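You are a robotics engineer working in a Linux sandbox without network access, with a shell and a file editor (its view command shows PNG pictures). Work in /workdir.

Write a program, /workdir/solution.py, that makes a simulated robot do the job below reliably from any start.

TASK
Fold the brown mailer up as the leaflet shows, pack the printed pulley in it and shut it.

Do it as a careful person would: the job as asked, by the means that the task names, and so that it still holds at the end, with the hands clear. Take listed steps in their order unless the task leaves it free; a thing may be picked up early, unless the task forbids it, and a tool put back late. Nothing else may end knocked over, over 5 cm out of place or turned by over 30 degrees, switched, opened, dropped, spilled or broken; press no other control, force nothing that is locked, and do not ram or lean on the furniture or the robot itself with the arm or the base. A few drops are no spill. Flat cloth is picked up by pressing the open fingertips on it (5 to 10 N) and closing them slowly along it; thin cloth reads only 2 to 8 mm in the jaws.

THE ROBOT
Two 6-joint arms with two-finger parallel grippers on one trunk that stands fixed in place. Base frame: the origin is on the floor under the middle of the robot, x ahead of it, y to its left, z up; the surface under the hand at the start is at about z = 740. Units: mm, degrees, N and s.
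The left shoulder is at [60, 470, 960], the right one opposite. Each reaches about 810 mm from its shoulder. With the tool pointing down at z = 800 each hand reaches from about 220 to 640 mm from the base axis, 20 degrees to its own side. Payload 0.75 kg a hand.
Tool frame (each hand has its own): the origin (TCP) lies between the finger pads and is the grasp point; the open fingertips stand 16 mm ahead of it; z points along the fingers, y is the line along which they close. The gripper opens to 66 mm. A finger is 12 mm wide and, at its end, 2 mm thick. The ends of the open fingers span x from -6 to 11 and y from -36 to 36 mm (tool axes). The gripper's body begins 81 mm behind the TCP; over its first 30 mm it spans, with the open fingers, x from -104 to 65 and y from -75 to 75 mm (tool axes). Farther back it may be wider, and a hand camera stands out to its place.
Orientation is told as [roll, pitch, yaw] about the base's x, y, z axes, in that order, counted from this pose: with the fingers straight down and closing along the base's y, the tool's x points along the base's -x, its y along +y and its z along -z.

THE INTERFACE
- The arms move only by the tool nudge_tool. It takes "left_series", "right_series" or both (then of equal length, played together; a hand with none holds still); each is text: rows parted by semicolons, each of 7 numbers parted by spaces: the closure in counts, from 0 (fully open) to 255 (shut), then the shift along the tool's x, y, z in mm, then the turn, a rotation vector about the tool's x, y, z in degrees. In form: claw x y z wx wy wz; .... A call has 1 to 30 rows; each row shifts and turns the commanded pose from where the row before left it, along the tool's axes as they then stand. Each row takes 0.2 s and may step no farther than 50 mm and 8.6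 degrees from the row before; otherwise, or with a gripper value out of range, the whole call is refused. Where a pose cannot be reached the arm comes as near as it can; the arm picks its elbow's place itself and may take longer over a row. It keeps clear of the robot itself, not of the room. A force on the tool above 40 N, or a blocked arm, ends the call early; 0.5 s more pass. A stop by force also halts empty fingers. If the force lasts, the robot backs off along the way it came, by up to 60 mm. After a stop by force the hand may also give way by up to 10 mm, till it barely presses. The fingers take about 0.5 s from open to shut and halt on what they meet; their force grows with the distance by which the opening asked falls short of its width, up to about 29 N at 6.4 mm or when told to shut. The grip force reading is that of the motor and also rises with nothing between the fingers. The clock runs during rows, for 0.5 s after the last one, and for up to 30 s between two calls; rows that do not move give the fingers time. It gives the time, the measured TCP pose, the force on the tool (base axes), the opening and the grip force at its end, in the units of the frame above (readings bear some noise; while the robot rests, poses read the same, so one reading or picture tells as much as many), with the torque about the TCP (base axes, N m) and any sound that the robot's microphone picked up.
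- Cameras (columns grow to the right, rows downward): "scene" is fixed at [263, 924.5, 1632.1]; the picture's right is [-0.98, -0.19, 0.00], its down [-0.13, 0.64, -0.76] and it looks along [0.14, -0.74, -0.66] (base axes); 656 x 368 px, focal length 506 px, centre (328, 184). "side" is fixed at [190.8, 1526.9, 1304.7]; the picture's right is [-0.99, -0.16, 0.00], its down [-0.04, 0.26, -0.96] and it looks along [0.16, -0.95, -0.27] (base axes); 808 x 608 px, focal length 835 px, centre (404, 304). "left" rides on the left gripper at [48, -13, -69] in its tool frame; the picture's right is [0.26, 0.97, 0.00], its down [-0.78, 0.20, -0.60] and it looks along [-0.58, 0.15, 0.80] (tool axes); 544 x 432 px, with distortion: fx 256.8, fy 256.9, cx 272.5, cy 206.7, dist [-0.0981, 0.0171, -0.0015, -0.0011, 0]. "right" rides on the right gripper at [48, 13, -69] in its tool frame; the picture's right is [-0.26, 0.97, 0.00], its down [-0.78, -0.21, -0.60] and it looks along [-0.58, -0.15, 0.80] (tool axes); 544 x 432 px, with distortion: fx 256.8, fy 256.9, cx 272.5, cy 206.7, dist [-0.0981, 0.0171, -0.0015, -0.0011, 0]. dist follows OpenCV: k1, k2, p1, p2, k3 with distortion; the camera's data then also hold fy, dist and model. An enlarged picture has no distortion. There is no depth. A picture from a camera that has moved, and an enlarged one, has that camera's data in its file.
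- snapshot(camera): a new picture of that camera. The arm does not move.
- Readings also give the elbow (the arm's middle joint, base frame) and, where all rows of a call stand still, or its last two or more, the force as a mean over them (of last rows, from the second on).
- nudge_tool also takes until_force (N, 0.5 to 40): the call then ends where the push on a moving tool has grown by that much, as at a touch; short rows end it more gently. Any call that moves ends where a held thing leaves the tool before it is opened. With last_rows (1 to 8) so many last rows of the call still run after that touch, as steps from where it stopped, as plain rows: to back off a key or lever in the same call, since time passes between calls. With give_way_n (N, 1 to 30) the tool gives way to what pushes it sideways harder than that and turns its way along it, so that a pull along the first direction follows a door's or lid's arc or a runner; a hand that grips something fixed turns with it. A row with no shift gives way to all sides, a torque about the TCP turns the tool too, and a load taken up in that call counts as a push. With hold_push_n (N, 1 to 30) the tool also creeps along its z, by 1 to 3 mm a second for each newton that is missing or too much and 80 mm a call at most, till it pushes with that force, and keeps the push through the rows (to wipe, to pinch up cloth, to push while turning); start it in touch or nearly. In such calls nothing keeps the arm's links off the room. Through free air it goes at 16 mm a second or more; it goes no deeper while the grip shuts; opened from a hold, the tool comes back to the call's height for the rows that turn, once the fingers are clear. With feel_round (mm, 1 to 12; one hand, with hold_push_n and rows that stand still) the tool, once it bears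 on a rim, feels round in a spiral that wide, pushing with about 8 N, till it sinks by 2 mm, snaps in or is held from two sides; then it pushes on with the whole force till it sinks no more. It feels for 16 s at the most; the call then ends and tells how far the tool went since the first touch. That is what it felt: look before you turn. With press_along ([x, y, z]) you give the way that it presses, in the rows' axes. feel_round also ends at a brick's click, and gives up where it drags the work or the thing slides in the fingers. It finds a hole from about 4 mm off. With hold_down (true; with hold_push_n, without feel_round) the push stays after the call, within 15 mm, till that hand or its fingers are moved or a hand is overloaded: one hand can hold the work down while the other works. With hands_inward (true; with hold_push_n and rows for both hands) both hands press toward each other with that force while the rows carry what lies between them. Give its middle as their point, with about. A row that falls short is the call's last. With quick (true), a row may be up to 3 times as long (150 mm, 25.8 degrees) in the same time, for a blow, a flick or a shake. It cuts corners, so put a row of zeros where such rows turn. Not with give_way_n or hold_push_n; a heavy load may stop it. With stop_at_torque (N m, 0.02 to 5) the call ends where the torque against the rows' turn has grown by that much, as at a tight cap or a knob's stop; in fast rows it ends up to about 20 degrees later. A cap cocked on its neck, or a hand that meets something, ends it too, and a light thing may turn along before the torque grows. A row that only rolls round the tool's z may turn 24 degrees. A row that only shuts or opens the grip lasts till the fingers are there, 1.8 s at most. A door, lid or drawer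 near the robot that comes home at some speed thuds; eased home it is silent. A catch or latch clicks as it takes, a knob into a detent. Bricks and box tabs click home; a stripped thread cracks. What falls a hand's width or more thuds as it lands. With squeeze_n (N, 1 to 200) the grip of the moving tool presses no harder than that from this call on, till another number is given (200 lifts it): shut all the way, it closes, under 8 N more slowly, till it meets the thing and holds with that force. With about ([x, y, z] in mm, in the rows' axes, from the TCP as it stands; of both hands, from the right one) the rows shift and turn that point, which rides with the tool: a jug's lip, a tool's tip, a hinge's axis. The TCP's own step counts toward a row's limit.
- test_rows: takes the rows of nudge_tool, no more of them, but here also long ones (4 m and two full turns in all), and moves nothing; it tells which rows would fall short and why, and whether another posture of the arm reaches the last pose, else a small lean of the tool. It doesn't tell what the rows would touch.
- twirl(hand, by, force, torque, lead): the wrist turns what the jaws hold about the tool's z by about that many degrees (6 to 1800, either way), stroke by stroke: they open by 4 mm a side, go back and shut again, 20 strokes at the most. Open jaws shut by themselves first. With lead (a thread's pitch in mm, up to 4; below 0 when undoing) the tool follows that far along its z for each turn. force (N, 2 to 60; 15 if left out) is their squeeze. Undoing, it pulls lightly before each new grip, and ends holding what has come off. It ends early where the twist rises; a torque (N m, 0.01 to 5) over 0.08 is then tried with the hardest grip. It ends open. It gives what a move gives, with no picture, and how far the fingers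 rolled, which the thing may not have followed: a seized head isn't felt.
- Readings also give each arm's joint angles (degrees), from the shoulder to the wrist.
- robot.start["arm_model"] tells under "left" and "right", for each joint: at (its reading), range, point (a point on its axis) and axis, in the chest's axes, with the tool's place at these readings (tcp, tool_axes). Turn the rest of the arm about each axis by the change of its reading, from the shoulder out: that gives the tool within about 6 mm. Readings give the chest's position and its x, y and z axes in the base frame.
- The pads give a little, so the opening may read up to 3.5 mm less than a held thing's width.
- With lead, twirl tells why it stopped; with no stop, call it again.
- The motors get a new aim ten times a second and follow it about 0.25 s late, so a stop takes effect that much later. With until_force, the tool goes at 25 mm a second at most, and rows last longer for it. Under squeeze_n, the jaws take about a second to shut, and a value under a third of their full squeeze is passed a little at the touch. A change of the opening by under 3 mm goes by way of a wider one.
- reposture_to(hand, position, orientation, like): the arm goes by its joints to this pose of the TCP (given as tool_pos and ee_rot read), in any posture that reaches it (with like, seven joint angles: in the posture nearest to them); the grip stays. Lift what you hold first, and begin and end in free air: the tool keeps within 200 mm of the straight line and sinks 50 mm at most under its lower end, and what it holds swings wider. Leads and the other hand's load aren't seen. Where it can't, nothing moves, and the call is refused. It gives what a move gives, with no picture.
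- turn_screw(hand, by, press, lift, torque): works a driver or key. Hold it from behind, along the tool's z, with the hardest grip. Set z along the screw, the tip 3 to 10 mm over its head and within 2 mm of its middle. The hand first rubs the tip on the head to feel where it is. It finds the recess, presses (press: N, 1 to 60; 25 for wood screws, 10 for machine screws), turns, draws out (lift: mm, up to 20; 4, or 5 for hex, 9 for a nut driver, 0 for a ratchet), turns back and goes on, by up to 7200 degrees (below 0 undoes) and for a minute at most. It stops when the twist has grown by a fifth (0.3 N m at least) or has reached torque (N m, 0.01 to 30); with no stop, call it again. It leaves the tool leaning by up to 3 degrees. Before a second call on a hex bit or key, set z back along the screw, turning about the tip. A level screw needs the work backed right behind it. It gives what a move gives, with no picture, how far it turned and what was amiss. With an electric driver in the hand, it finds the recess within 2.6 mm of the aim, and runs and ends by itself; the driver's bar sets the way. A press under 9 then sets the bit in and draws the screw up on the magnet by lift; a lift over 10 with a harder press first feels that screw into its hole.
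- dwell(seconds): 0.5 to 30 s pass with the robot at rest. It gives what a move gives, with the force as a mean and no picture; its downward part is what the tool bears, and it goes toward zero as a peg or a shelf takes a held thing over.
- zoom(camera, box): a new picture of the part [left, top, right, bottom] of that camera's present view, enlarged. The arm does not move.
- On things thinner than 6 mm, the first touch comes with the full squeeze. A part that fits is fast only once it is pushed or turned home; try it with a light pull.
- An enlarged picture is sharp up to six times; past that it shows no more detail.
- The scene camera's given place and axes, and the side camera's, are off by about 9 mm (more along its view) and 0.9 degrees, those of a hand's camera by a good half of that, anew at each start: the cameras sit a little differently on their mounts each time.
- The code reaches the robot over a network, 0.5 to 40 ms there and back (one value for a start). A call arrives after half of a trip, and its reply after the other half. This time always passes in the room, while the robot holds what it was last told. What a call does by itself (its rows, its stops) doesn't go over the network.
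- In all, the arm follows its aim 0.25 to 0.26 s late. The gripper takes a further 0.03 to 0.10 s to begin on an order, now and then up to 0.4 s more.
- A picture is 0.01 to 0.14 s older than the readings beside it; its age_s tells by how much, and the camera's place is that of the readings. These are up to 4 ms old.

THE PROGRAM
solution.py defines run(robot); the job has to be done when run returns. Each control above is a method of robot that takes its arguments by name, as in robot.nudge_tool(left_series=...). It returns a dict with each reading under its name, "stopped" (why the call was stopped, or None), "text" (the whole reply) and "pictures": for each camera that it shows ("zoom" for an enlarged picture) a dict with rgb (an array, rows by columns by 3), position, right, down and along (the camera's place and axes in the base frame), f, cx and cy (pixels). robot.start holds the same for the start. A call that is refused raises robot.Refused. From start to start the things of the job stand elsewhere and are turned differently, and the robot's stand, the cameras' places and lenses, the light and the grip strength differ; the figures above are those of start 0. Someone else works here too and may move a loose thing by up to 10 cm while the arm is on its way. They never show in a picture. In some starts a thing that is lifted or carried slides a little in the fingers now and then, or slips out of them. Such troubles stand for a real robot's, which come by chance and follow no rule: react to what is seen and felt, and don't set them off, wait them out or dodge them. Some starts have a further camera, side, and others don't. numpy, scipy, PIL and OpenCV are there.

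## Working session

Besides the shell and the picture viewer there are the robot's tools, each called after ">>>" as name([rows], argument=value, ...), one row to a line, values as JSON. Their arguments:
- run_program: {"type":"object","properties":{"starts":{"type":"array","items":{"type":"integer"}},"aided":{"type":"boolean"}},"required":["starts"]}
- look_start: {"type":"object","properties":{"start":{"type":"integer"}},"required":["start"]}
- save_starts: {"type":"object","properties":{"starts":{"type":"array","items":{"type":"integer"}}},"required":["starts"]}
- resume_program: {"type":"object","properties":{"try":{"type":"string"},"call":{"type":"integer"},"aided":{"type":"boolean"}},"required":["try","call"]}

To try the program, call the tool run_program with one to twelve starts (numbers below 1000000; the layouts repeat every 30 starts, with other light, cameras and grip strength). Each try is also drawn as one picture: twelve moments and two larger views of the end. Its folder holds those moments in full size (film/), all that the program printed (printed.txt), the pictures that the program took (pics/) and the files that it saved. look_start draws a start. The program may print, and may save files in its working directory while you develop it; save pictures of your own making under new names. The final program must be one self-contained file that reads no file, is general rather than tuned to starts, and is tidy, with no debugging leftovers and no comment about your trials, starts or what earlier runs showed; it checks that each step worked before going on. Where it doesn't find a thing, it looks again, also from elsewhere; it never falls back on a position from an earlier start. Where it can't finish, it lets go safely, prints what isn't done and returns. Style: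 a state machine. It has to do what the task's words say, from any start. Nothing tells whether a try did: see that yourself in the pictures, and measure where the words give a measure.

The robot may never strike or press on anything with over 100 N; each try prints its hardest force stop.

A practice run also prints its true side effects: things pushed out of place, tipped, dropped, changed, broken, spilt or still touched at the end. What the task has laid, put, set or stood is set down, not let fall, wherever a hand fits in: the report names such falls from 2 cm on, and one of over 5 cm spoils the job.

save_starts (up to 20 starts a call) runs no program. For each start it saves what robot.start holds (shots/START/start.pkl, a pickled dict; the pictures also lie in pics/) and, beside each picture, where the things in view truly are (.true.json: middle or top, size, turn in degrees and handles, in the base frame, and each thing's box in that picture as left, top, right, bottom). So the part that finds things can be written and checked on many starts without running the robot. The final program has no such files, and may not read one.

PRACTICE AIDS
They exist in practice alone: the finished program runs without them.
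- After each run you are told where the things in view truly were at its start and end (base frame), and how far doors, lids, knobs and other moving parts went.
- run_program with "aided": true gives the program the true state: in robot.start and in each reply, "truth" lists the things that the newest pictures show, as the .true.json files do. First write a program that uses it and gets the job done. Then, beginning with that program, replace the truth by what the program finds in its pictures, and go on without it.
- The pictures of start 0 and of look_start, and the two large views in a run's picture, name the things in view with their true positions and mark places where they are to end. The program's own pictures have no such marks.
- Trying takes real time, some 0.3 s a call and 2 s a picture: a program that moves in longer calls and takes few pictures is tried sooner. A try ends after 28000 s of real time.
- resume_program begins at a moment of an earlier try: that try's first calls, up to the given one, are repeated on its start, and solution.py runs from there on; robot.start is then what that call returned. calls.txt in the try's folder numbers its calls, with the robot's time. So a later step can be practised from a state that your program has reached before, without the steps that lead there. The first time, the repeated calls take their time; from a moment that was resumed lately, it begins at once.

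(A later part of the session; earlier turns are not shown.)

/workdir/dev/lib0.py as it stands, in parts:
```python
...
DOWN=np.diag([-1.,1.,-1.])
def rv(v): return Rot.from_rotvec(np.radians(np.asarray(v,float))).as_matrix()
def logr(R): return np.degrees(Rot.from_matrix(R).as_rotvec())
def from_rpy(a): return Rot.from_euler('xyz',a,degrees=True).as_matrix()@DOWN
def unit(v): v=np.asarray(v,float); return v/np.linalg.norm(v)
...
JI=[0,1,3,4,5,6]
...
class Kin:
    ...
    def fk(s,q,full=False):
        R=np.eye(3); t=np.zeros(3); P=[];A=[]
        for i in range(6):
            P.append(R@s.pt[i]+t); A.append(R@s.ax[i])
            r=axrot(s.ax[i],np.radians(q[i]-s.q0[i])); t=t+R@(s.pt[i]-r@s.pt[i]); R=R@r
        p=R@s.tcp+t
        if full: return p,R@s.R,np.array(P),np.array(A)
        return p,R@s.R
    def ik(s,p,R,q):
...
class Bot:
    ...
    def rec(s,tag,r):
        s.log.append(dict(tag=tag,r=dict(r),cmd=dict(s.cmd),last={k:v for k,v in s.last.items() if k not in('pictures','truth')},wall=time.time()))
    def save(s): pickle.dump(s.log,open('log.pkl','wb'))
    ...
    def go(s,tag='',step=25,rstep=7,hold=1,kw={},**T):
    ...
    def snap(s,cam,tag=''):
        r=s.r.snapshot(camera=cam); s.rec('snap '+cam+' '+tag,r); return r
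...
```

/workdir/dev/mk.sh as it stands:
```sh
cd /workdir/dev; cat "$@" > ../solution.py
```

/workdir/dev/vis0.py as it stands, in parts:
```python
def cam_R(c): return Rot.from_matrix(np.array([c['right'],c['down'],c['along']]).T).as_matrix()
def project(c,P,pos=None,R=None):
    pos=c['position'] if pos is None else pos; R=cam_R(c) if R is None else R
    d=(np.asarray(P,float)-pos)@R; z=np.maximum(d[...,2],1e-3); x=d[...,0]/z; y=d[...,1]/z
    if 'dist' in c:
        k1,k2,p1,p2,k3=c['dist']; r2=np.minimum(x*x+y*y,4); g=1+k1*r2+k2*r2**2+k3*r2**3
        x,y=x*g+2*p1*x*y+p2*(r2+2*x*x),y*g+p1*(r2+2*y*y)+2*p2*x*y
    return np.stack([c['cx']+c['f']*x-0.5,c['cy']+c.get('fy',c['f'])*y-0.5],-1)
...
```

>>> run_program(starts=[1], aided=true)

```text
start 1: the program ran to its end; ended at 176 s after 131 calls; force stops 1, the hardest at 41 N; side effects: none; picture: runs/004_start1/film.png
truly, at the start (base frame, mm): brown mailer middle [393.0, 18.0, 741.0], turned -96.0 degrees; printed pulley middle [562.0, 301.0, 756.0], turned 72.0 degrees; brown mailer inside top [397.0, 17.0, 743.0], turned -96.0 degrees; brown mailer right front ear middle [304.0, -83.0, 741.0], turned to -0.0 degrees (shut 90.0, open 0.0); brown mailer right outer wall middle [382.0, -97.0, 741.0], turned to -0.0 degrees (shut 90.0, open 0.0); brown mailer right wall top middle [379.0, -127.0, 741.0], turned to 0.0 degrees (shut 90.0, open 0.0); brown mailer right inner wall middle [376.0, -156.0, 741.0], turned to 0.0 degrees (shut 90.0, open 0.0); brown mailer front wall middle [313.0, 25.0, 741.0], turned to 0.0 degrees (shut 90.0, open 0.0); brown mailer right back ear middle [461.0, -98.0, 741.0], turned to 0.0 degrees (shut 90.0, open 0.0); brown mailer back wall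 middle [473.0, 10.0, 741.0], turned to -0.0 degrees (shut 90.0, open 0.0); brown mailer left inner wall middle [410.0, 191.0, 741.0], turned to 0.0 degrees (shut 90.0, open 0.0); brown mailer left wall top middle [407.0, 162.0, 741.0], turned to 0.0 degrees (shut 90.0, open 0.0); brown mailer left front ear middle [325.0, 133.0, 741.0], turned to -0.0 degrees (shut 90.0, open 0.0); brown mailer left outer wall middle [404.0, 132.0, 741.0], turned to -0.0 degrees (shut 90.0, open 0.0); brown mailer right lid wing middle [543.0, -94.0, 741.0], turned to 0.0 degrees (shut 90.0, open 0.0); brown mailer lid middle [552.0, 2.0, 741.0], turned to -0.0 degrees (shut 90.0, open 0.0)
truly, at the end (base frame, mm): brown mailer middle [393.0, 18.0, 741.0], turned -96.0 degrees; printed pulley middle [562.0, 301.0, 756.0], turned 72.0 degrees; brown mailer inside top [397.0, 17.0, 743.0], turned -96.0 degrees; brown mailer right inner wall middle [376.0, -156.0, 741.0], turned to 0.0 degrees (shut 90.0, open 0.0); brown mailer right wall top middle [379.0, -127.0, 741.0], turned to 0.0 degrees (shut 90.0, open 0.0); brown mailer right back ear middle [461.0, -98.0, 741.0], turned to 0.0 degrees (shut 90.0, open 0.0); brown mailer right outer wall middle [382.0, -97.0, 741.0], turned to -0.0 degrees (shut 90.0, open 0.0); brown mailer right lid wing middle [543.0, -94.0, 741.0], turned to 0.0 degrees (shut 90.0, open 0.0); brown mailer right front ear middle [304.0, -83.0, 741.0], turned to -0.0 degrees (shut 90.0, open 0.0); brown mailer back wall middle [473.0, 10.0, 741.0], turned to -0.0 degrees (shut 90.0, open 0.0); brown mailer lid middle [552.0, 2.0, 741.0], turned to -0.0 degrees (shut 90.0, open 0.0); brown mailer left inner wall middle [410.0, 191.0, 741.0], turned to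 0.0 degrees (shut 90.0, open 0.0); brown mailer left wall top middle [407.0, 162.0, 741.0], turned to 0.0 degrees (shut 90.0, open 0.0); brown mailer front wall middle [313.0, 25.0, 741.0], turned to 0.0 degrees (shut 90.0, open 0.0); brown mailer left front ear middle [325.0, 133.0, 741.0], turned to -0.0 degrees (shut 90.0, open 0.0); brown mailer tuck flap middle [626.0, -5.0, 741.0], turned to -0.0 degrees (shut 90.0, open 0.0)
truly, parts that move: brown mailer right front ear turns from 90 (shut) to 0 (open) degrees: -0 at the start, -0 to -0 on the way, -0 at the end; brown mailer right outer wall turns from 90 (shut) to 0 (open) degrees: -0 at the start, -0 to -0 on the way, -0 at the end; brown mailer right wall top turns from 90 (shut) to 0 (open) degrees: 0 at the start, 0 to 0 on the way, 0 at the end; brown mailer right inner wall turns from 90 (shut) to 0 (open) degrees: 0 at the start, 0 to 0 on the way, 0 at the end; brown mailer front wall turns from 90 (shut) to 0 (open) degrees: 0 at the start, 0 to 0 on the way, 0 at the end; brown mailer right back ear turns from 90 (shut) to 0 (open) degrees: 0 at the start, 0 to 0 on the way, 0 at the end; brown mailer back wall turns from 90 (shut) to 0 (open) degrees: -0 at the start, -0 to -0 on the way, -0 at the end; brown mailer left inner wall turns from 90 (shut) to 0 (open) degrees: 0 at the start, 0 to 0 on the way, 0 at the end
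786 [446.6, -194.9, 788.5] [-3.5, -1.8, 0.4] [0.0, 0.02, 0.04] 153.9
782 [446.9, -195.0, 784.1] [-4.8, -2.3, 2.2] [-0.05, 0.07, 0.01] 154.6
778 [448.0, -194.5, 781.9] [-1.5, -0.3, 2.4] [-0.06, 0.04, -0.02] 155.3
774 [447.7, -195.0, 777.1] [-3.6, -0.2, 2.5] [-0.04, 0.05, -0.01] 156.1
770 [448.2, -195.1, 772.5] [-3.6, -1.3, 1.8] [-0.04, 0.05, -0.01] 156.8
766 [447.9, -195.3, 768.1] [-2.6, -1.8, 1.5] [-0.04, 0.01, 0.03] 157.5
762 [447.8, -195.3, 763.8] [-3.5, -0.4, 2.0] [-0.04, 0.07, 0.01] 158.2
758 [447.8, -195.6, 760.0] [-3.7, -2.2, 2.7] [-0.04, 0.07, 0.03] 158.9
754 [447.9, -195.3, 757.7] [-5.8, -3.4, 4.5] [-0.07, 0.09, 0.03] 159.7
750 [448.1, -195.3, 757.6] [-9.6, -5.9, 11.7] [-0.04, 0.1, -0.05] 160.4
746 [448.3, -195.2, 757.5] [-12.8, -10.1, 20.5] [-0.14, 0.18, 0.01] 161.1
742 [448.4, -195.2, 757.5] [-16.6, -13.8, 26.8] [-0.1, 0.26, 0.03] 161.8
STOPPED press stopped in row 1 (right hand): the force on the tool passed its limit at 41 N (the readings are from after the stop); the commanded pose is now the measured one
738 [449.7, -192.6, 759.9] [1.1, 1.2, 0.8] [0.02, -0.02, -0.07] 162.8
734 [450.3, -192.4, 759.1] [1.6, -0.1, 2.7] [-0.05, 0.05, 0.04] 163.5
730 [450.6, -192.5, 758.1] [-4.7, -2.8, 9.6] [-0.07, 0.06, -0.06] 164.2
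726 [450.8, -192.5, 758.0] [-7.5, -8.0, 17.4] [-0.11, 0.12, 0.03] 165.0
730 [450.8, -192.6, 758.0] [-3.4, -4.6, 11.5] [-0.04, 0.08, 0.03] 165.7
734 [450.7, -192.9, 758.0] [-0.5, -0.2, 6.2] [0.03, -0.04, 0.05] 166.4
738 [450.6, -193.0, 758.0] [2.6, 2.8, 1.1] [0.05, -0.09, -0.05] 167.1
742 [448.8, -194.4, 758.1] [4.4, 2.0, -1.5] [0.04, -0.06, 0.01] 167.8
746 [447.1, -195.3, 759.2] [3.6, 1.5, -3.3] [0.03, -0.02, 0.03] 168.6
750 [447.8, -194.8, 764.0] [3.9, 2.0, -3.1] [0.06, -0.03, 0.02] 169.3
754 [447.2, -195.3, 766.9] [3.5, 1.2, -3.9] [0.03, -0.04, 0.0] 170.0
758 [447.3, -195.1, 772.0] [4.5, 2.1, -2.1] [0.02, -0.06, 0.0] 170.7
762 [447.0, -195.3, 775.4] [3.9, 1.9, -3.2] [0.02, -0.04, 0.02] 171.5
766 [447.2, -195.5, 779.1] [3.8, 2.0, -2.4] [0.04, -0.06, 0.02] 172.2
770 [446.9, -195.6, 783.6] [4.9, 1.4, -2.6] [0.03, -0.04, 0.0] 172.9
774 [446.5, -196.0, 786.5] [3.6, 1.0, -2.6] [0.03, -0.06, 0.03] 173.6
778 [446.0, -196.0, 790.4] [3.2, 0.7, -2.7] [0.0, -0.07, 0.01] 174.3
782 [446.1, -196.4, 793.9] [2.9, 0.9, -2.5] [0.01, -0.06, -0.01] 175.1
786 [445.3, -196.5, 798.6] [2.9, 2.2, -2.2] [0.03, -0.03, -0.02] 175.8
```

```bash
cd /workdir/dev; cat > a4.py <<'E'
exec(open('lib0.py').read()); exec(open('vis0.py').read())
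np.set_printoptions(suppress=True,linewidth=200,precision=3)
L=pickle.load(open('../runs/004_start1/log.pkl','rb'))
for h in('left','right'):
    K=Kin(L[0]['r']['arm_model'][h]); rows=[]; prev=L[0]['cmd'][h]; qc=K.q0; path=[]; idx=[]
    for l in L[1:]:
        if l['r']['stopped']: break
        p,R=l['cmd'][h]; w=logr(prev[1].T@R)
        for f in np.linspace(.1,1,10):
            qc,_=K.ik(prev[0]+(np.array(p)-prev[0])*f,prev[1]@rv(w*f),qc); path.append(qc)
        prev=(np.array(p),R); r=l['r']; idx.append(len(path)-1)
        q=np.array(r[h+'_joint angles'])[JI]; p1,R1,P,A=K.fk(q,True)
        com=[(P[1]+P[2])/2,(P[2]+P[3])/2,(P[3]+P[4])/2,(P[4]+P[5])/2,p1-R1@[10,0,100]]; m=[.8,.8,.3,.4,.7]
        g=np.array([sum(m[k]*9.81e-3*np.cross(com[k]-P[j],[0,0,-1])@A[j] for k in range(max(0,j-1),5)) for j in range(6)])
        J=np.r_[np.cross(A,p1-P).T/1000,A.T]; tau=J.T@np.r_[r[h+'_wrist_force'],r[h+'_torque']]
        rows.append((q-qc,g,tau,l['tag']=='press',np.array(r[h+'_tool_pos'])-p1))
    E=np.array([r[0] for r in rows]);G=np.array([r[1] for r in rows]);T=np.array([r[2] for r in rows]);pr=np.array([r[3] for r in rows]); path=np.array(path)
    print(h,'pos-fk',np.mean([r[4] for r in rows],0),np.std([r[4] for r in rows],0))
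    for j in range(6):
        def sim(f):
            y=path[0,j];o=[]
            for x in path[:,j]: y=np.clip(y,x-abs(f),x+abs(f)); o.append(y-x)
            return np.array(o)[idx]
        s=least_squares(lambda x:(sim(x[0])+x[1]*G[:,j]+x[2]-E[:,j])[~pr],[.4,0,0])
        e=E[:,j]-s.x[1]*G[:,j]-s.x[2]; k=np.polyfit(np.radians(e),T[:,j],1)
        print(j,'fric,grav,const',s.x,'rms',s.fun.std().round(3),'G',G[:,j].mean().round(2),G[:,j].std().round(2),'kp',k,np.std(np.polyval(k,np.radians(e))-T[:,j]).round(2))
E
python3 a4.py
```

```text
left pos-fk [-0.11  -0.055 -0.017] [0.25  0.233 0.281]
0 fric,grav,const [ 0.343  0.    -0.04 ] rms 0.127 G 0.0 0.0 kp [34.946  0.08 ] 0.53
1 fric,grav,const [ 0.619  0.104 -0.508] rms 0.144 G 8.01 1.31 kp [15.079  0.169] 0.51
2 fric,grav,const [ 0.519  0.208 -0.738] rms 0.206 G 4.05 0.51 kp [127.697   0.048] 0.56
3 fric,grav,const [0.226 0.012 0.112] rms 0.354 G -0.3 0.2 kp [-8.074 -0.035] 0.25
4 fric,grav,const [0.175 0.102 0.039] rms 0.214 G -0.15 0.22 kp [-43.229  -0.115] 0.74
5 fric,grav,const [ 0.467  4.744 -0.309] rms 0.351 G 0.01 0.02 kp [3.01  0.007] 0.05
right pos-fk [-0.07   0.02  -0.003] [0.272 0.229 0.288]
0 fric,grav,const [0.347 0.599 0.06 ] rms 0.114 G 0.0 0.0 kp [23.52   0.035] 0.41
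1 fric,grav,const [ 0.553  0.076 -0.397] rms 0.155 G 7.91 1.47 kp [60.275  0.116] 0.94
2 fric,grav,const [ 0.433  0.158 -0.603] rms 0.204 G 4.0 0.5 kp [123.301   0.202] 0.65
3 fric,grav,const [ 0.121 -0.415  0.389] rms 0.351 G -0.25 0.15 kp [-5.994 -0.054] 0.18
4 fric,grav,const [ 0.171 -0.709 -0.143] rms 0.245 G -0.05 0.22 kp [27.406  0.166] 0.83
5 fric,grav,const [  0.29  -14.234  -0.018] rms 0.34 G 0.02 0.02 kp [ 3.682 -0.002] 0.04
```

```bash
cd /workdir/dev; cat > a4.py <<'E'
exec(open('lib0.py').read()); exec(open('vis0.py').read())
np.set_printoptions(suppress=True,linewidth=200,precision=3)
L=pickle.load(open('../runs/004_start1/log.pkl','rb'))
for h in('left','right'):
    K=Kin(L[0]['r']['arm_model'][h]); rows=[]; prev=L[0]['cmd'][h]; qc=K.q0; path=[]; idx=[]; p00=prev[0]
    print('start',L[0]['r'][h+'_ee_rot'],p00)
    for l in L[1:]:
        if l['r']['stopped'] or l['tag']=='press': break
        p,R=l['cmd'][h]; w=logr(prev[1].T@R)
        for f in np.linspace(.1,1,10):
            qc,_=K.ik(prev[0]+(np.array(p)-prev[0])*f,prev[1]@rv(w*f),qc); path.append(qc)
        prev=(np.array(p),R); r=l['r']; idx.append(len(path)-1)
        q=np.array(r[h+'_joint angles'])[JI]; p1,R1,P,A=K.fk(q,True)
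        com=[(P[1]+P[2])/2,(P[2]+P[3])/2,(P[3]+P[4])/2,(P[4]+P[5])/2,p1-R1@[10,0,100]]; m=[.8,.8,.3,.4,.7]
        g=np.array([sum(m[k]*9.81e-3*np.cross(com[k]-P[j],[0,0,-1])@A[j] for k in range(max(0,j-1),5)) for j in range(6)])
        J=np.r_[np.cross(A,p1-P).T/1000,A.T]; tau=J.T@np.r_[r[h+'_wrist_force'],r[h+'_torque']]
        d=(p1-p00)/1000; X=np.eye(6); X[:3,3:]=-np.array([[0,-d[2],d[1]],[d[2],0,-d[0]],[-d[1],d[0],0]]); X=np.degrees(np.linalg.solve(J,X))*np.r_[[1e-3]*3,[np.pi/180]*3]
        rows.append((q-qc,g,tau,X))
    E,G,T,X=[np.array([r[i] for r in rows]) for i in range(4)]; path=np.array(path)
    def sim(f):
        y=path[0];o=[]
        for x in path: y=np.clip(y,x-abs(f),x+abs(f)); o.append(y-x)
        return np.array(o)[idx]
    s=least_squares(lambda x:np.r_[(sim(x[:6])+x[6:12]*G+X@x[12:18]-E).ravel(),x*.01],np.r_[[.3]*6,np.zeros(12)])
    print(s.x.reshape(3,6)); rs=s.fun[:-18].reshape(-1,6); print('rms',rs.std(0))
    e=E-s.x[6:12]*G-X@s.x[12:]
    for j in range(6):
        k=np.polyfit(np.radians(e[:,j]),T[:,j],1); print(k,np.std(np.polyval(k,np.radians(e[:,j]))-T[:,j]).round(2),T[:,j].std().round(2))
    if h=='left': print(np.c_[e,rs,T][:22].round(2))
E
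python3 a4.py
```

```text
start [0.8, 0.9, -0.2] [ 344.6  238.1 1069.3]
[[ 0.328  0.627  0.535  0.215  0.169  0.471]
 [-0.     0.143  0.17   0.873  0.588  1.138]
 [ 0.096  0.528  7.545 -1.068 -1.207  0.043]]
rms [0.124 0.156 0.169 0.281 0.196 0.292]
[33.877  0.068] 0.56 0.59
[16.9    0.201] 0.53 0.56
[127.668   0.086] 0.52 1.33
[-15.707  -0.068] 0.23 0.25
[-82.667   0.034] 0.7 0.79
[ 3.179 -0.001] 0.04 0.05
[[ 0.13 -0.96  0.49  0.16 -0.04  0.61  0.08  0.34  0.05 -0.37 -0.13 -0.14  0.45  0.37  1.74 -0.11  1.14  0.05]
 [-0.02 -0.49 -0.73 -0.18  0.52  0.69  0.08  0.34  0.2  -0.04 -0.35 -0.22 -0.02 -0.87 -0.73  0.08 -0.13  0.04]
 [ 0.4  -0.72 -0.85 -0.3   0.45  0.9  -0.07  0.14  0.31  0.08 -0.28 -0.43  0.02 -0.45 -0.82  0.12 -0.39  0.02]
 [-0.2   0.76 -0.77  0.13  0.27 -0.32 -0.13 -0.14  0.23  0.08 -0.1  -0.15 -0.38  0.06 -1.87  0.07 -1.36 -0.06]
 [ 0.36  0.47 -0.43 -0.37  0.15  0.45 -0.13  0.16 -0.11  0.16  0.02 -0.26 -0.32  0.05 -1.66 -0.   -1.22 -0.01]
 [ 0.23  0.66  0.2  -0.01  0.16  0.4  -0.13 -0.04 -0.11 -0.21 -0.33  0.07 -0.29  1.01  0.28 -0.19 -0.26  0.05]
 [ 0.37  0.8  -0.61 -0.16  0.15  0.51 -0.04 -0.18  0.07 -0.06  0.02 -0.04 -0.28  0.35 -1.7   0.06 -1.37  0.02]
 [ 0.27 -0.84  0.6   0.05 -0.25  0.36  0.06  0.21 -0.06 -0.27  0.08  0.12  1.09 -0.03  1.35 -0.27  0.98  0.04]
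 [ 0.14 -0.64  0.6   0.18 -0.09 -0.8   0.05  0.22 -0.06 -0.27 -0.08  0.33  1.42  0.04  1.48 -0.32  1.07 -0.06]
 [ 0.17  0.52 -0.34 -0.17  0.19  0.21  0.15  0.1  -0.2  -0.05 -0.02  0.26 -1.16  0.08 -1.58  0.35 -1.18  0.05]
 [ 0.27  0.58 -0.54  0.01  0.12 -0.09  0.06  0.04  0.01 -0.13  0.05 -0.08 -0.76  0.71 -1.4   0.31 -1.28 -0.04]
 [ 0.3  -0.04 -0.1   0.03 -0.36  0.68  0.02  0.04 -0.09 -0.02  0.19 -0.21 -0.37  0.41 -1.04  0.41 -0.92  0.11]
 [ 0.01  0.28  0.88  0.32 -0.35 -0.12  0.02  0.04 -0.35 -0.1   0.18  0.09  0.15  1.34  0.82 -0.39 -0.25 -0.03]
 [-0.31  0.57 -0.27  0.15  0.24  0.24 -0.01  0.06  0.06  0.06 -0.07  0.23 -0.65  0.68 -0.75  0.19 -0.86  0.11]
 [-0.38  0.49 -0.59 -0.8   0.27  0.33  0.05  0.14  0.05  0.58 -0.1  -0.8  -0.78  0.05 -1.41  0.16 -0.75 -0.12]
 [-0.4   0.5  -0.48 -0.09  0.2   0.07  0.07  0.12 -0.05  0.31 -0.04 -0.54 -0.49  0.61 -0.98  0.13 -0.67 -0.03]
 [-0.25  0.39 -0.26 -0.11  0.18 -0.28 -0.08  0.21 -0.24 -0.11 -0.01 -0.19 -0.36  0.54 -0.83  0.03 -0.57 -0.08]
 [ 0.56 -0.72 -0.26  0.09 -0.26  0.42 -0.23  0.11 -0.27 -0.31  0.27  0.05  0.27 -0.7  -0.78  0.22  0.23  0.02]
 [ 0.29 -0.47  0.48  0.16  0.12 -0.31 -0.13 -0.16  0.06  0.05  0.05 -0.16  0.71  0.34  1.45 -0.29  0.59 -0.02]
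 [-0.34 -0.18  0.27 -0.26  0.17  0.    0.01 -0.17  0.26  0.47  0.   -0.47  0.02  0.75  1.24 -0.31  0.14 -0.06]
 [-0.42  0.64  0.61  0.64 -0.06 -0.83  0.1  -0.02 -0.07 -0.42  0.18  0.36 -0.23  1.65  1.36 -0.32 -0.11 -0.02]
 [ 0.36 -0.89  0.64  0.04 -0.05 -0.52 -0.03  0.27 -0.11  0.18 -0.11  0.05  0.85  0.36  1.64 -0.31  1.05 -0.06]]
start [-1.0, 0.8, 0.3] [ 337.4 -101.5 1030.3]
[[ 0.284  0.566  0.461  0.127  0.169  0.312]
 [ 0.     0.068  0.175  0.66   0.067 -4.065]
 [ 1.946  1.541  7.443  1.069 -0.788 -0.196]]
rms [0.105 0.146 0.158 0.241 0.215 0.287]
[21.062  0.02 ] 0.42 0.43
[19.602  0.164] 0.49 0.52
[128.132   0.096] 0.5 1.16
[-11.403  -0.049] 0.18 0.19
[-51.564   0.051] 0.68 0.72
[ 4.171 -0.002] 0.03 0.05
```

```bash
cd /workdir/dev; cat > e3.py <<'E'
def run(robot):
    b=Bot(robot)
    try:
        T={t['name']:t for t in robot.start['truth']}; m=np.array(T['brown mailer']['centre'])
        for h,sg in(('left',1),('right',-1)):
            p=[330,sg*230,960]
            b.last=robot.reposture_to(hand=h,position=p,orientation=[0,0,0]); b.cmd[h]=(np.array(p,float),DOWN); b.rec('rep',b.last); print(b.last['clock'],b.last[h+'_tool_pos'],b.last[h+'_ee_rot'],b.last['text'][:200] if sg>0 else '')
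        b.go(left=([380,170,850],rv([-15,0,0])@DOWN),right=([380,-170,850],rv([15,0,0])@DOWN))
        for c in (0,60,120,180,255):
            r=b.go(left=(*b.cmd['left'],c),right=(*b.cmd['right'],c),hold=3); print(c,r['left_opening'],r['right_opening'])
            b.snap('left'); b.snap('right')
    finally: b.save()
E
sh mk.sh lib0.py e3.py
```

```text
(no output)
```

>>> run_program(starts=[1,9], aided=true)

```text
start 1: the program ran to its end; ended at 12 s after 18 calls; force stops 0; side effects: none; picture: runs/005_start1/film.png
truly, at the start (base frame, mm): brown mailer middle [393.0, 18.0, 741.0], turned -96.0 degrees; printed pulley middle [562.0, 301.0, 756.0], turned 72.0 degrees; brown mailer inside top [397.0, 17.0, 743.0], turned -96.0 degrees; brown mailer right front ear middle [304.0, -83.0, 741.0], turned to -0.0 degrees (shut 90.0, open 0.0); brown mailer right outer wall middle [382.0, -97.0, 741.0], turned to -0.0 degrees (shut 90.0, open 0.0); brown mailer right wall top middle [379.0, -127.0, 741.0], turned to 0.0 degrees (shut 90.0, open 0.0); brown mailer right inner wall middle [376.0, -156.0, 741.0], turned to 0.0 degrees (shut 90.0, open 0.0); brown mailer front wall middle [313.0, 25.0, 741.0], turned to 0.0 degrees (shut 90.0, open 0.0); brown mailer right back ear middle [461.0, -98.0, 741.0], turned to 0.0 degrees (shut 90.0, open 0.0); brown mailer back wall middle [473.0, 10.0, 741.0], turned to -0.0 degrees (shut 90.0, open 0.0); brown mailer left inner wall middle [410.0, 191.0, 741.0], turned to 0.0 degrees (shut 90.0, open 0.0); brown mailer left wall top middle [407.0, 162.0, 741.0], turned to 0.0 degrees (shut 90.0, open 0.0); brown mailer left front ear middle [325.0, 133.0, 741.0], turned to -0.0 degrees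 (shut 90.0, open 0.0); brown mailer left outer wall middle [404.0, 132.0, 741.0], turned to -0.0 degrees (shut 90.0, open 0.0); brown mailer right lid wing middle [543.0, -94.0, 741.0], turned to 0.0 degrees (shut 90.0, open 0.0); brown mailer lid middle [552.0, 2.0, 741.0], turned to -0.0 degrees (shut 90.0, open 0.0)
truly, at the end (base frame, mm): brown mailer middle [393.0, 18.0, 741.0], turned -96.0 degrees; printed pulley middle [562.0, 301.0, 756.0], turned 72.0 degrees; brown mailer inside top [397.0, 17.0, 743.0], turned -96.0 degrees; brown mailer right inner wall middle [376.0, -156.0, 741.0], turned to 0.0 degrees (shut 90.0, open 0.0); brown mailer left wall top middle [407.0, 162.0, 741.0], turned to 0.0 degrees (shut 90.0, open 0.0); brown mailer left inner wall middle [410.0, 191.0, 741.0], turned to 0.0 degrees (shut 90.0, open 0.0); brown mailer right wall top middle [379.0, -127.0, 741.0], turned to 0.0 degrees (shut 90.0, open 0.0); brown mailer left outer wall middle [404.0, 132.0, 741.0], turned to -0.0 degrees (shut 90.0, open 0.0); brown mailer left front ear middle [325.0, 133.0, 741.0], turned to -0.0 degrees (shut 90.0, open 0.0); brown mailer right outer wall middle [382.0, -97.0, 741.0], turned to -0.0 degrees (shut 90.0, open 0.0); brown mailer right front ear middle [304.0, -83.0, 741.0], turned to -0.0 degrees (shut 90.0, open 0.0); brown mailer right back ear middle [461.0, -98.0, 741.0], turned to 0.0 degrees (shut 90.0, open 0.0); brown mailer left back ear middle [482.0, 118.0, 741.0], turned to 0.0 degrees (shut 90.0, open 0.0); brown mailer front wall middle [313.0, 25.0, 741.0], turned to 0.0 degrees (shut 90.0, open 0.0); brown mailer right lid wing middle [543.0, -94.0, 741.0], turned to 0.0 degrees (shut 90.0, open 0.0); brown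 mailer back wall middle [473.0, 10.0, 741.0], turned to -0.0 degrees (shut 90.0, open 0.0)
truly, parts that move: brown mailer right front ear turns from 90 (shut) to 0 (open) degrees: -0 at the start, -0 to -0 on the way, -0 at the end; brown mailer right outer wall turns from 90 (shut) to 0 (open) degrees: -0 at the start, -0 to -0 on the way, -0 at the end; brown mailer right wall top turns from 90 (shut) to 0 (open) degrees: 0 at the start, 0 to 0 on the way, 0 at the end; brown mailer right inner wall turns from 90 (shut) to 0 (open) degrees: 0 at the start, 0 to 0 on the way, 0 at the end; brown mailer front wall turns from 90 (shut) to 0 (open) degrees: 0 at the start, 0 to 0 on the way, 0 at the end; brown mailer right back ear turns from 90 (shut) to 0 (open) degrees: 0 at the start, 0 to 0 on the way, 0 at the end; brown mailer back wall turns from 90 (shut) to 0 (open) degrees: -0 at the start, -0 to -0 on the way, -0 at the end; brown mailer left inner wall turns from 90 (shut) to 0 (open) degrees: 0 at the start, 0 to 0 on the way, 0 at the end
1.2 [331.3, 231.8, 958.6] [0.4, 0.4, -0.2] clock: 1.2
left_tool_pos: [331.3, 231.8, 958.6]
left_ee_rot: [0.4, 0.4, -0.2]
left_wrist_force: [1.5, -0.5, 1.9]
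left_torque: [0.0, 0.02, -0.06]
left_opening: 66.1
left_finger_force: 0.0
left_joint an
2.7 [328.4, -229.1, 951.1] [-0.9, 1.1, 0.1] 
0 66.1 66.1
60 50.1 50.1
120 35.0 35.0
180 19.0 19.0
255 0.0 0.0

start 9: the program ran to its end; ended at 12 s after 18 calls; force stops 0; side effects: none; picture: runs/005_start9/film.png
truly, at the start (base frame, mm): brown mailer middle [330.0, -1.0, 741.0], turned -90.0 degrees; printed pulley middle [509.0, 341.0, 756.0], turned -36.0 degrees; brown mailer inside top [334.0, -1.0, 743.0], turned -90.0 degrees; order tray middle [509.0, 341.0, 745.0], turned -36.0 degrees; brown mailer left inner wall middle [331.0, 174.0, 741.0], turned to 0.0 degrees (shut 90.0, open 0.0); brown mailer left wall top middle [331.0, 144.0, 741.0], turned to 0.0 degrees (shut 90.0, open 0.0); brown mailer left back ear middle [410.0, 107.0, 741.0], turned to 0.0 degrees (shut 90.0, open 0.0); brown mailer right front ear middle [251.0, -109.0, 741.0], turned to -0.0 degrees (shut 90.0, open 0.0); brown mailer front wall middle [250.0, 0.0, 741.0], turned to 0.0 degrees (shut 90.0, open 0.0); brown mailer right outer wall middle [330.0, -116.0, 741.0], turned to -0.0 degrees (shut 90.0, open 0.0); brown mailer left outer wall middle [331.0, 114.0, 741.0], turned to -0.0 degrees (shut 90.0, open 0.0); brown mailer right wall top middle [330.0, -146.0, 741.0], turned to 0.0 degrees (shut 90.0, open 0.0); brown mailer left lid wing middle [491.0, 95.0, 741.0], turned to 0.0 degrees (shut 90.0, open 0.0); brown mailer right inner wall middle [329.0, -175.0, 741.0], turned to 0.0 degrees (shut 90.0, open 0.0); brown mailer right back ear middle [409.0, -109.0, 741.0], turned to 0.0 degrees (shut 90.0, open 0.0); brown mailer back wall middle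 [411.0, -1.0, 741.0], turned to -0.0 degrees (shut 90.0, open 0.0)
truly, at the end (base frame, mm): brown mailer middle [330.0, -1.0, 741.0], turned -90.0 degrees; printed pulley middle [509.0, 341.0, 756.0], turned -36.0 degrees; brown mailer inside top [334.0, -1.0, 743.0], turned -90.0 degrees; brown mailer left inner wall middle [331.0, 174.0, 741.0], turned to 0.0 degrees (shut 90.0, open 0.0); brown mailer left wall top middle [331.0, 144.0, 741.0], turned to 0.0 degrees (shut 90.0, open 0.0); brown mailer right inner wall middle [329.0, -175.0, 741.0], turned to 0.0 degrees (shut 90.0, open 0.0); brown mailer right wall top middle [330.0, -146.0, 741.0], turned to 0.0 degrees (shut 90.0, open 0.0); brown mailer left outer wall middle [331.0, 114.0, 741.0], turned to -0.0 degrees (shut 90.0, open 0.0); brown mailer left back ear middle [410.0, 107.0, 741.0], turned to 0.0 degrees (shut 90.0, open 0.0); brown mailer right back ear middle [409.0, -109.0, 741.0], turned to 0.0 degrees (shut 90.0, open 0.0); brown mailer right outer wall middle [330.0, -116.0, 741.0], turned to -0.0 degrees (shut 90.0, open 0.0); brown mailer right lid wing middle [490.0, -98.0, 741.0], turned to 0.0 degrees (shut 90.0, open 0.0); brown mailer left front ear middle [252.0, 108.0, 741.0], turned to -0.0 degrees (shut 90.0, open 0.0); brown mailer left lid wing middle [491.0, 95.0, 741.0], turned to 0.0 degrees (shut 90.0, open 0.0); brown mailer right front ear middle [251.0, -109.0, 741.0], turned to -0.0 degrees (shut 90.0, open 0.0); brown mailer back wall middle [411.0, -1.0, 741.0], turned to -0.0 degrees (shut 90.0, open 0.0)
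truly, parts that move: brown mailer left inner wall turns from 90 (shut) to 0 (open) degrees: 0 at the start, 0 to 0 on the way, 0 at the end; brown mailer left wall top turns from 90 (shut) to 0 (open) degrees: 0 at the start, 0 to 0 on the way, 0 at the end; brown mailer left back ear turns from 90 (shut) to 0 (open) degrees: 0 at the start, 0 to 0 on the way, 0 at the end; brown mailer right front ear turns from 90 (shut) to 0 (open) degrees: -0 at the start, -0 to -0 on the way, -0 at the end; brown mailer front wall turns from 90 (shut) to 0 (open) degrees: 0 at the start, 0 to 0 on the way, 0 at the end; brown mailer right outer wall turns from 90 (shut) to 0 (open) degrees: -0 at the start, -0 to -0 on the way, -0 at the end; brown mailer left outer wall turns from 90 (shut) to 0 (open) degrees: -0 at the start, -0 to -0 on the way, -0 at the end; brown mailer right wall top turns from 90 (shut) to 0 (open) degrees: 0 at the start, 0 to 0 on the way, 0 at the end
1.2 [330.6, 231.2, 951.3] [1.1, 1.1, -0.1] clock: 1.2
left_tool_pos: [330.6, 231.2, 951.3]
left_ee_rot: [1.1, 1.1, -0.1]
left_wrist_force: [4.5, -3.3, 0.0]
left_torque: [-0.04, 0.02, -0.07]
left_opening: 65.9
left_finger_force: 0.1
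left_joint 
2.7 [328.6, -229.1, 951.6] [-1.0, 1.1, 0.0] 
0 65.9 65.9
60 49.9 49.9
120 35.0 35.0
180 19.0 19.0
255 0.0 0.0
```

```bash
cd /workdir; ls runs; python3 - <<'E'
import pickle,glob,cv2,numpy as np
for d in sorted(glob.glob('runs/00[56]*')):
    L=pickle.load(open(d+'/log.pkl','rb')); print(d,L[0]['wall']%1000,L[-1]['wall']%1000)
L=pickle.load(open(sorted(glob.glob('runs/00[56]*'))[0]+'/log.pkl','rb'))
I=[l['r']['pictures']['left']['rgb'][...,::-1] for l in L if l['tag'].startswith('snap left')]
I=[cv2.resize((255*(i/255.)**.5).astype(np.uint8),None,fx=1.75,fy=1.75,interpolation=cv2.INTER_CUBIC) for i in I]
cv2.imwrite('pics/m.png',np.vstack([np.hstack(I[:2]),np.hstack([I[2],I[3]])]))
E
```

```text
002_start1
003_start1
004_start1
005_start1
005_start9
runs/005_start1 468.15401577949524 482.4368932247162
runs/005_start9 468.621178150177 482.38445258140564
```

View /workdir/pics/m.png

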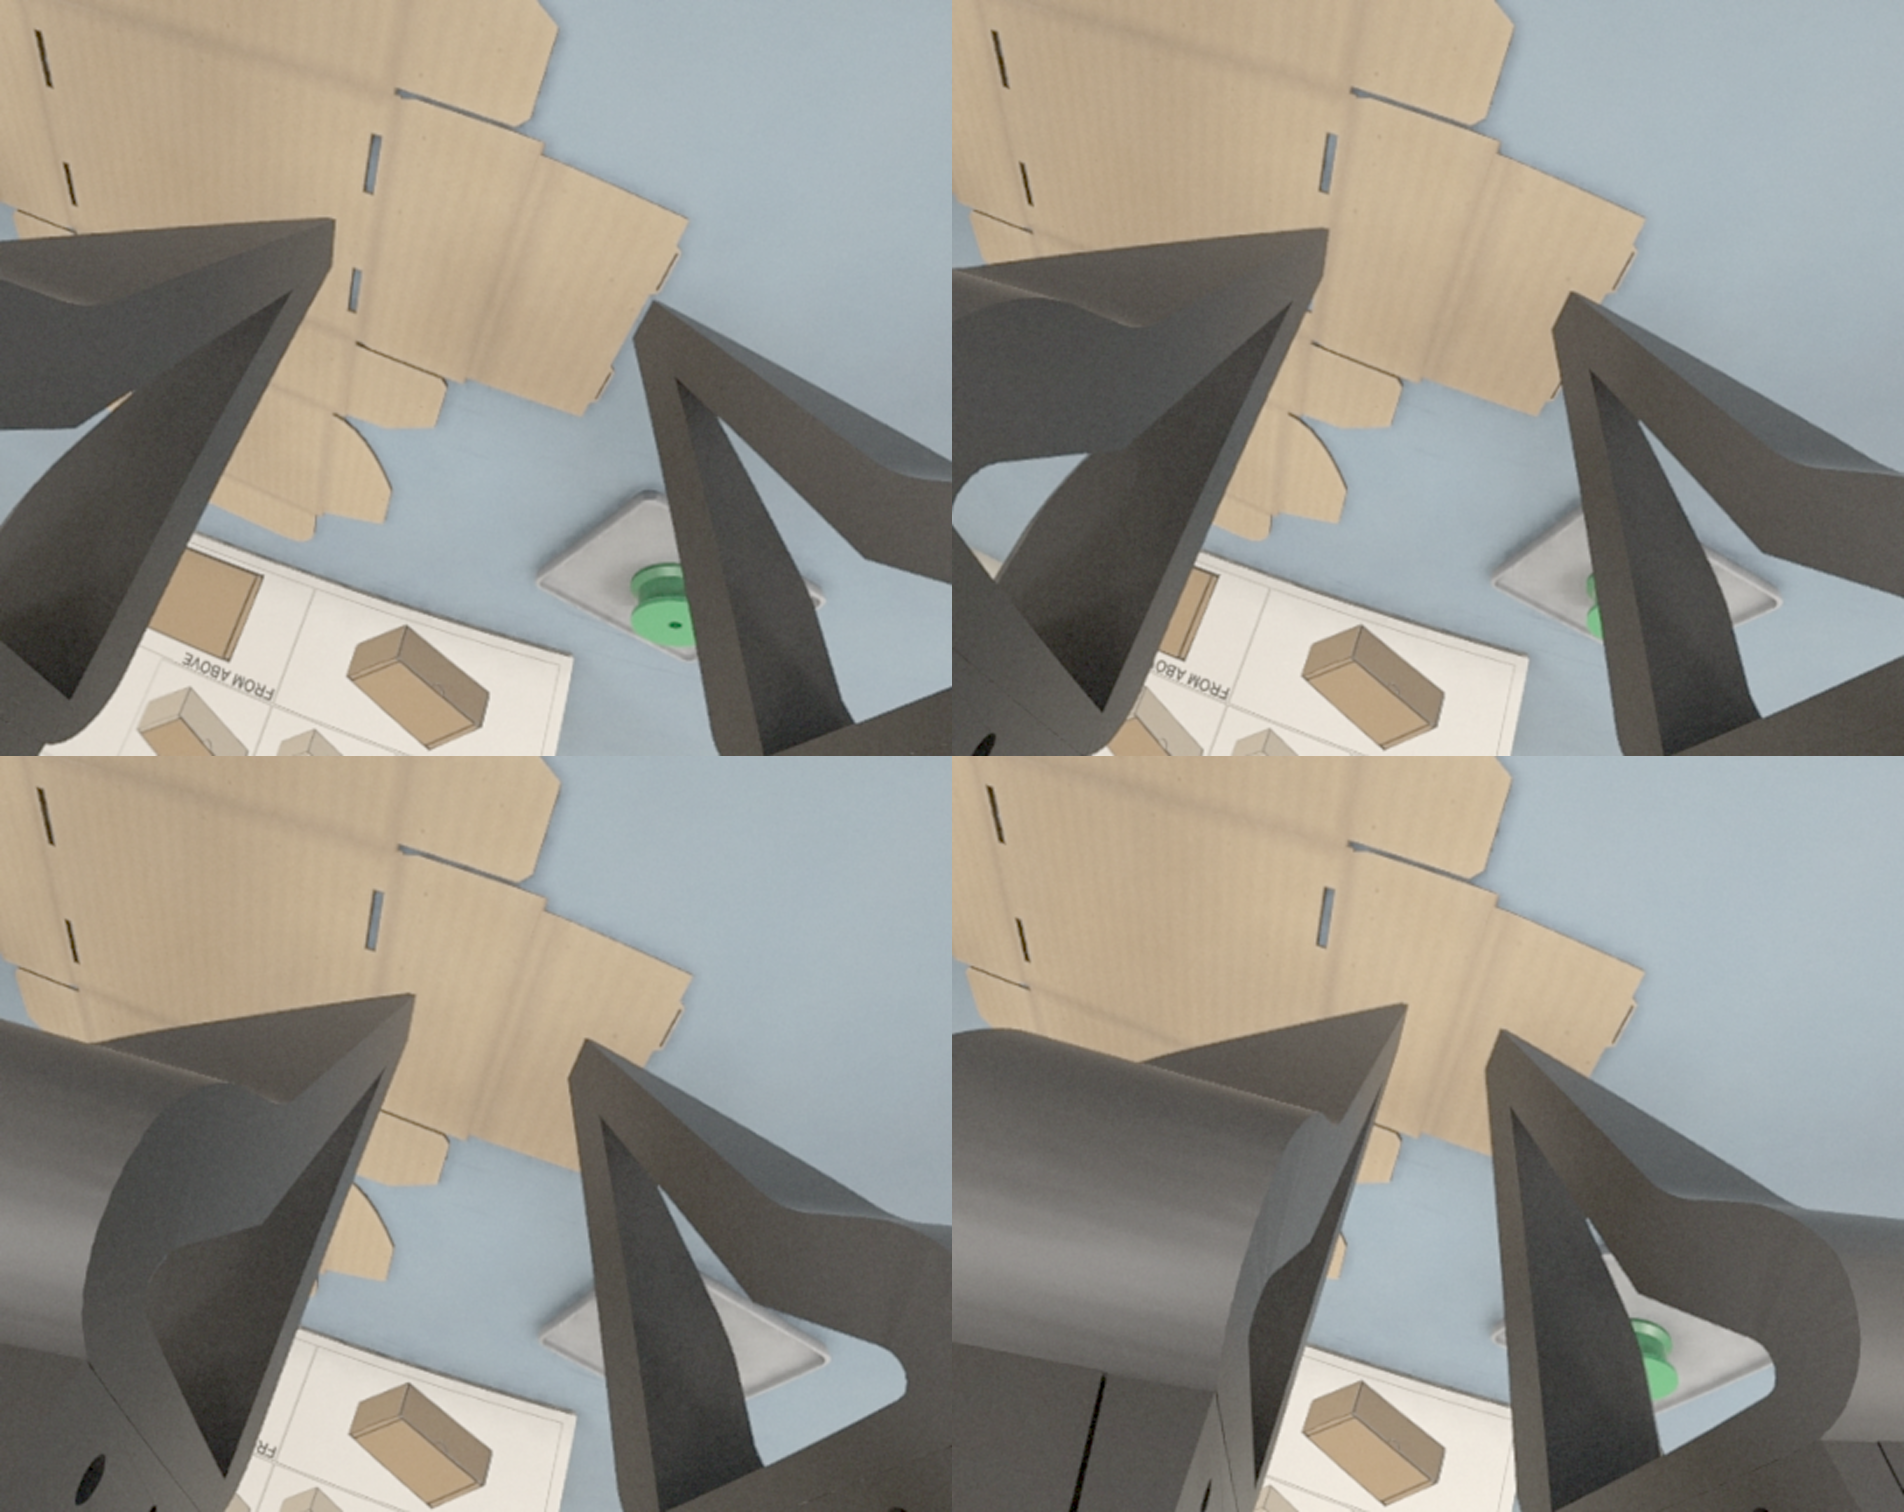

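```bash
cd /workdir/dev; cat > a5.py <<'E'
exec(open('lib0.py').read()); exec(open('vis0.py').read())
np.set_printoptions(suppress=True,linewidth=200,precision=2)
def fpts(g,op):
    xa,t0,zt,xb,T,xc,xd,yd,y0=g; P=[];D=[]
    for s in(-1,1):
        for a,b,n in(((xa,t0,zt),(xb,T,zt-50),14),((xc,0,zt),(xa,0,zt),5),((xd,yd,zt-50),(xc,0,zt),14)):
            a=np.array(a);b=np.array(b); f=np.linspace(.08,.92,n) if n>5 else np.linspace(.2,.8,n)
            p=a+(b-a)*f[:,None]; p[:,1]=s*(p[:,1]+op/2+y0); P.append(p); D.append(np.tile(unit(b-a)*[1,s,1]*s,(n,1)))
    return np.vstack(P),np.vstack(D)
def nominal(h):
    s=1 if h=='left' else -1
    return np.array([47.5,-s*12.7,-69.3]),Rot.from_matrix(np.array([[s*.259,.966,0],[-.777,s*.208,-.597],[-.577,s*.155,.802]]).T).as_matrix()
def hits(c,g,op,pos,R,rg):
    B=cv2.GaussianBlur(c['rgb'].max(2).astype(np.float32),(0,0),.7); H,W=B.shape
    P,D=fpts(g,op); px=project(c,P,pos,R); t=project(c,P+D*.3,pos,R)-px; n=np.stack([-t[:,1],t[:,0]],1); n/=np.linalg.norm(n,axis=1)[:,None]
    s=np.arange(-rg-1,rg+1.01,.5); Q=px[:,None]+n[:,None]*s[None,:,None]
    pr=map_coordinates(B,[Q[...,1],Q[...,0]],order=1,mode='nearest')
    gl=np.clip(pr,55,110); gl=gl[:,4:]-gl[:,:-4]; gr=pr[:,4:]-pr[:,:-4]; ss=s[2:-2]; k=(gl+.1*gr).argmax(1); ar=np.arange(len(k))
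    w=np.maximum(gr-0.5*gr[ar,k][:,None],0)*(np.abs(np.arange(len(ss))-k[:,None])<6); off=(w*ss).sum(1)/(w.sum(1)+1e-9)
    ok=(gl[ar,k]>15)&(px[:,0]>4)&(px[:,0]<W-4)&(px[:,1]>4)&(px[:,1]<H-4)
    return px+n*off[:,None],n,ok
S=[]
for d in('005_start1','005_start9'):
    L=pickle.load(open(f'../runs/{d}/log.pkl','rb'))
    for h in('left','right'):
        S.append([h,[(l['r']['pictures'][h],l['last'][h+'_opening']) for l in L if l['tag'].startswith('snap '+h)][:3],np.zeros(6)])
for s in range(20):
    d=pickle.load(open(f'../shots/{s}/start.pkl','rb'))
    for h in('left','right'):
        S.append([h,[(d['pictures'][h],d[h+'_opening'])],np.zeros(6)])
        c=d['pictures'][h]; tR=from_rpy(d[h+'_ee_rot'])
        if s<4: print(s,h,tR.T@(c['position']-d[h+'_tool_pos']),logr(nominal(h)[1].T@tR.T@cam_R(c)),c['f'],c['cx'],c['cy'],c['dist'],c['rgb'].shape)
g=np.array([8.5,1.5,16,25,20,-3.5,-20,0,0.]); g0=g.copy()
for rg in(30,20,12,6,4,3):
    for e in S:
        p,R=nominal(e[0]); Hs=[hits(c,g,op,p+e[2][:3],R@rv(e[2][3:]),rg) for c,op in e[1]]; e[3:]=[Hs]
    def res1(e,x,g):
        p,R=nominal(e[0])
        return np.concatenate([((project(c,fpts(g,op)[0],p+x[:3],R@rv(x[3:]))-hi)*n).sum(1)[ok] for (c,op),(hi,n,ok) in zip(e[1],e[3])]+[x/[3,3,3,.6,.6,.6]*.3])
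    for it in range(4):
        A=np.eye(9)*1e-4;bb=(g0-g)*1e-4; keep=[]
        for e in S:
            r=res1(e,e[2],g); w=1/np.sqrt(1+(r/(rg/6))**2); w[-6:]=1
            Jx=np.array([(res1(e,e[2]+d*1e-3,g)-r)/1e-3 for d in np.eye(6)]).T*w[:,None]; Jg=np.array([(res1(e,e[2],g+d*1e-3)-r)/1e-3 for d in np.eye(9)]).T*w[:,None]; r=r*w
            M=np.linalg.pinv(Jx); Pg=Jg-Jx@M@Jg; A+=Pg.T@Pg; bb-=Pg.T@r; keep.append((M,Jg,r))
        dg=np.linalg.solve(A,bb); g=g+dg
        for e,(M,Jg,r) in zip(S,keep): e[2]=e[2]-M@(r+Jg@dg)
    print(rg,g)
for e in S[:14]: r=res1(e,e[2],g)[:-6]; print(e[0],e[2],len(r),np.median(abs(r)).round(2))
print(np.std([e[2] for e in S],0),np.mean([e[2] for e in S[::2]],0),np.mean([e[2] for e in S[1::2]],0))
E
python3 a5.py
```

```text
0 left [ 48.09 -12.36 -69.3 ] [-0.07 -0.17  0.18] 256.8 272.5 206.7 [-0.1   0.02 -0.   -0.    0.  ] (432, 544, 3)
0 right [ 48.61  12.8  -70.39] [-0.05  0.1  -0.08] 256.8 272.5 206.7 [-0.1   0.02 -0.   -0.    0.  ] (432, 544, 3)
1 left [ 47.54 -13.   -69.15] [-0.01 -0.12  0.05] 256.8 272.5 206.7 [-0.1   0.02 -0.   -0.    0.  ] (432, 544, 3)
1 right [ 46.81  13.01 -70.39] [ 0.01  0.05 -0.25] 256.8 272.5 206.7 [-0.1   0.02 -0.   -0.    0.  ] (432, 544, 3)
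2 left [ 47.99 -12.34 -69.13] [ 0.01 -0.01  0.12] 256.8 272.5 206.7 [-0.1   0.02 -0.   -0.    0.  ] (432, 544, 3)
2 right [ 48.26  13.6  -70.17] [ 0.07  0.17 -0.15] 256.8 272.5 206.7 [-0.1   0.02 -0.   -0.    0.  ] (432, 544, 3)
3 left [ 48.07 -12.33 -69.59] [-0.01 -0.19  0.16] 256.8 272.5 206.7 [-0.1   0.02 -0.   -0.    0.  ] (432, 544, 3)
3 right [ 48.19  12.37 -69.9 ] [-0.07  0.07 -0.12] 256.8 272.5 206.7 [-0.1   0.02 -0.   -0.    0.  ] (432, 544, 3)
30 [-32.63 176.42  14.01  23.81  19.88 -22.73 -20.82  -4.84   8.86]
20 [ -6.02 104.37  -5.38  16.64  43.1  -26.02 -14.56  -7.19   3.8 ]
12 [ 101.24  -13.56    0.41 -113.34  112.95  -26.41  -15.2    -8.62    8.05]
6 [102.24 -29.75 -22.3  -33.51  19.41 -11.36  -0.87  -8.34   0.22]
4 [ 85.86 -26.13 -25.36 -28.98  18.61   0.19   8.87  -7.04  -2.44]
3 [ 58.7  -10.36 -32.23 -40.3   22.98   4.44  12.77  -7.36  -4.99]
left [ 0.21 -2.59 -1.19 -0.08 -0.16  0.45] 3 0.3
right [-0.45 -1.58  0.04  0.09  0.1   0.09] 2 0.91
left [ 2.31  1.14  1.07  0.06  0.   -0.1 ] 2 0.01
right [ 4.1   2.89  6.19  0.12 -0.13 -0.54] 5 0.07
left [-0.1   0.35  0.03 -0.    0.01 -0.  ] 1 0.0
right [0. 0. 0. 0. 0. 0.] 0 nan
left [-1.21 -1.27  1.74  0.08 -0.09  0.05] 1 0.0
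right [ 1.58  4.32  1.34  0.24  0.7  -0.16] 8 0.1
left [ 0. -0.  0.  0.  0.  0.] 0 nan
right [-2.2   2.03 -0.04  0.09 -0.07 -0.14] 5 0.08
left [-5.92  9.82  0.48  0.16  0.05 -0.27] 3 0.58
right [ 0.  0. -0.  0.  0.  0.] 0 nan
left [0. 0. 0. 0. 0. 0.] 0 nan
right [-1.69  1.71  2.51  0.11  0.13 -0.06] 1 0.0
[2.08 3.31 1.74 0.17 0.23 0.17] [-0.46 -0.42 -0.27  0.01 -0.09 -0.02] [ 0.45 -0.65  0.29 -0.   -0.02  0.01]
numpy/_core/fromnumeric.py:3860: RuntimeWarning: Mean of empty slice.
  return _methods._mean(a, axis=axis, dtype=dtype,
numpy/_core/_methods.py:144: RuntimeWarning: invalid value encountered in scalar divide
  ret = ret.dtype.type(ret / rcount)
```

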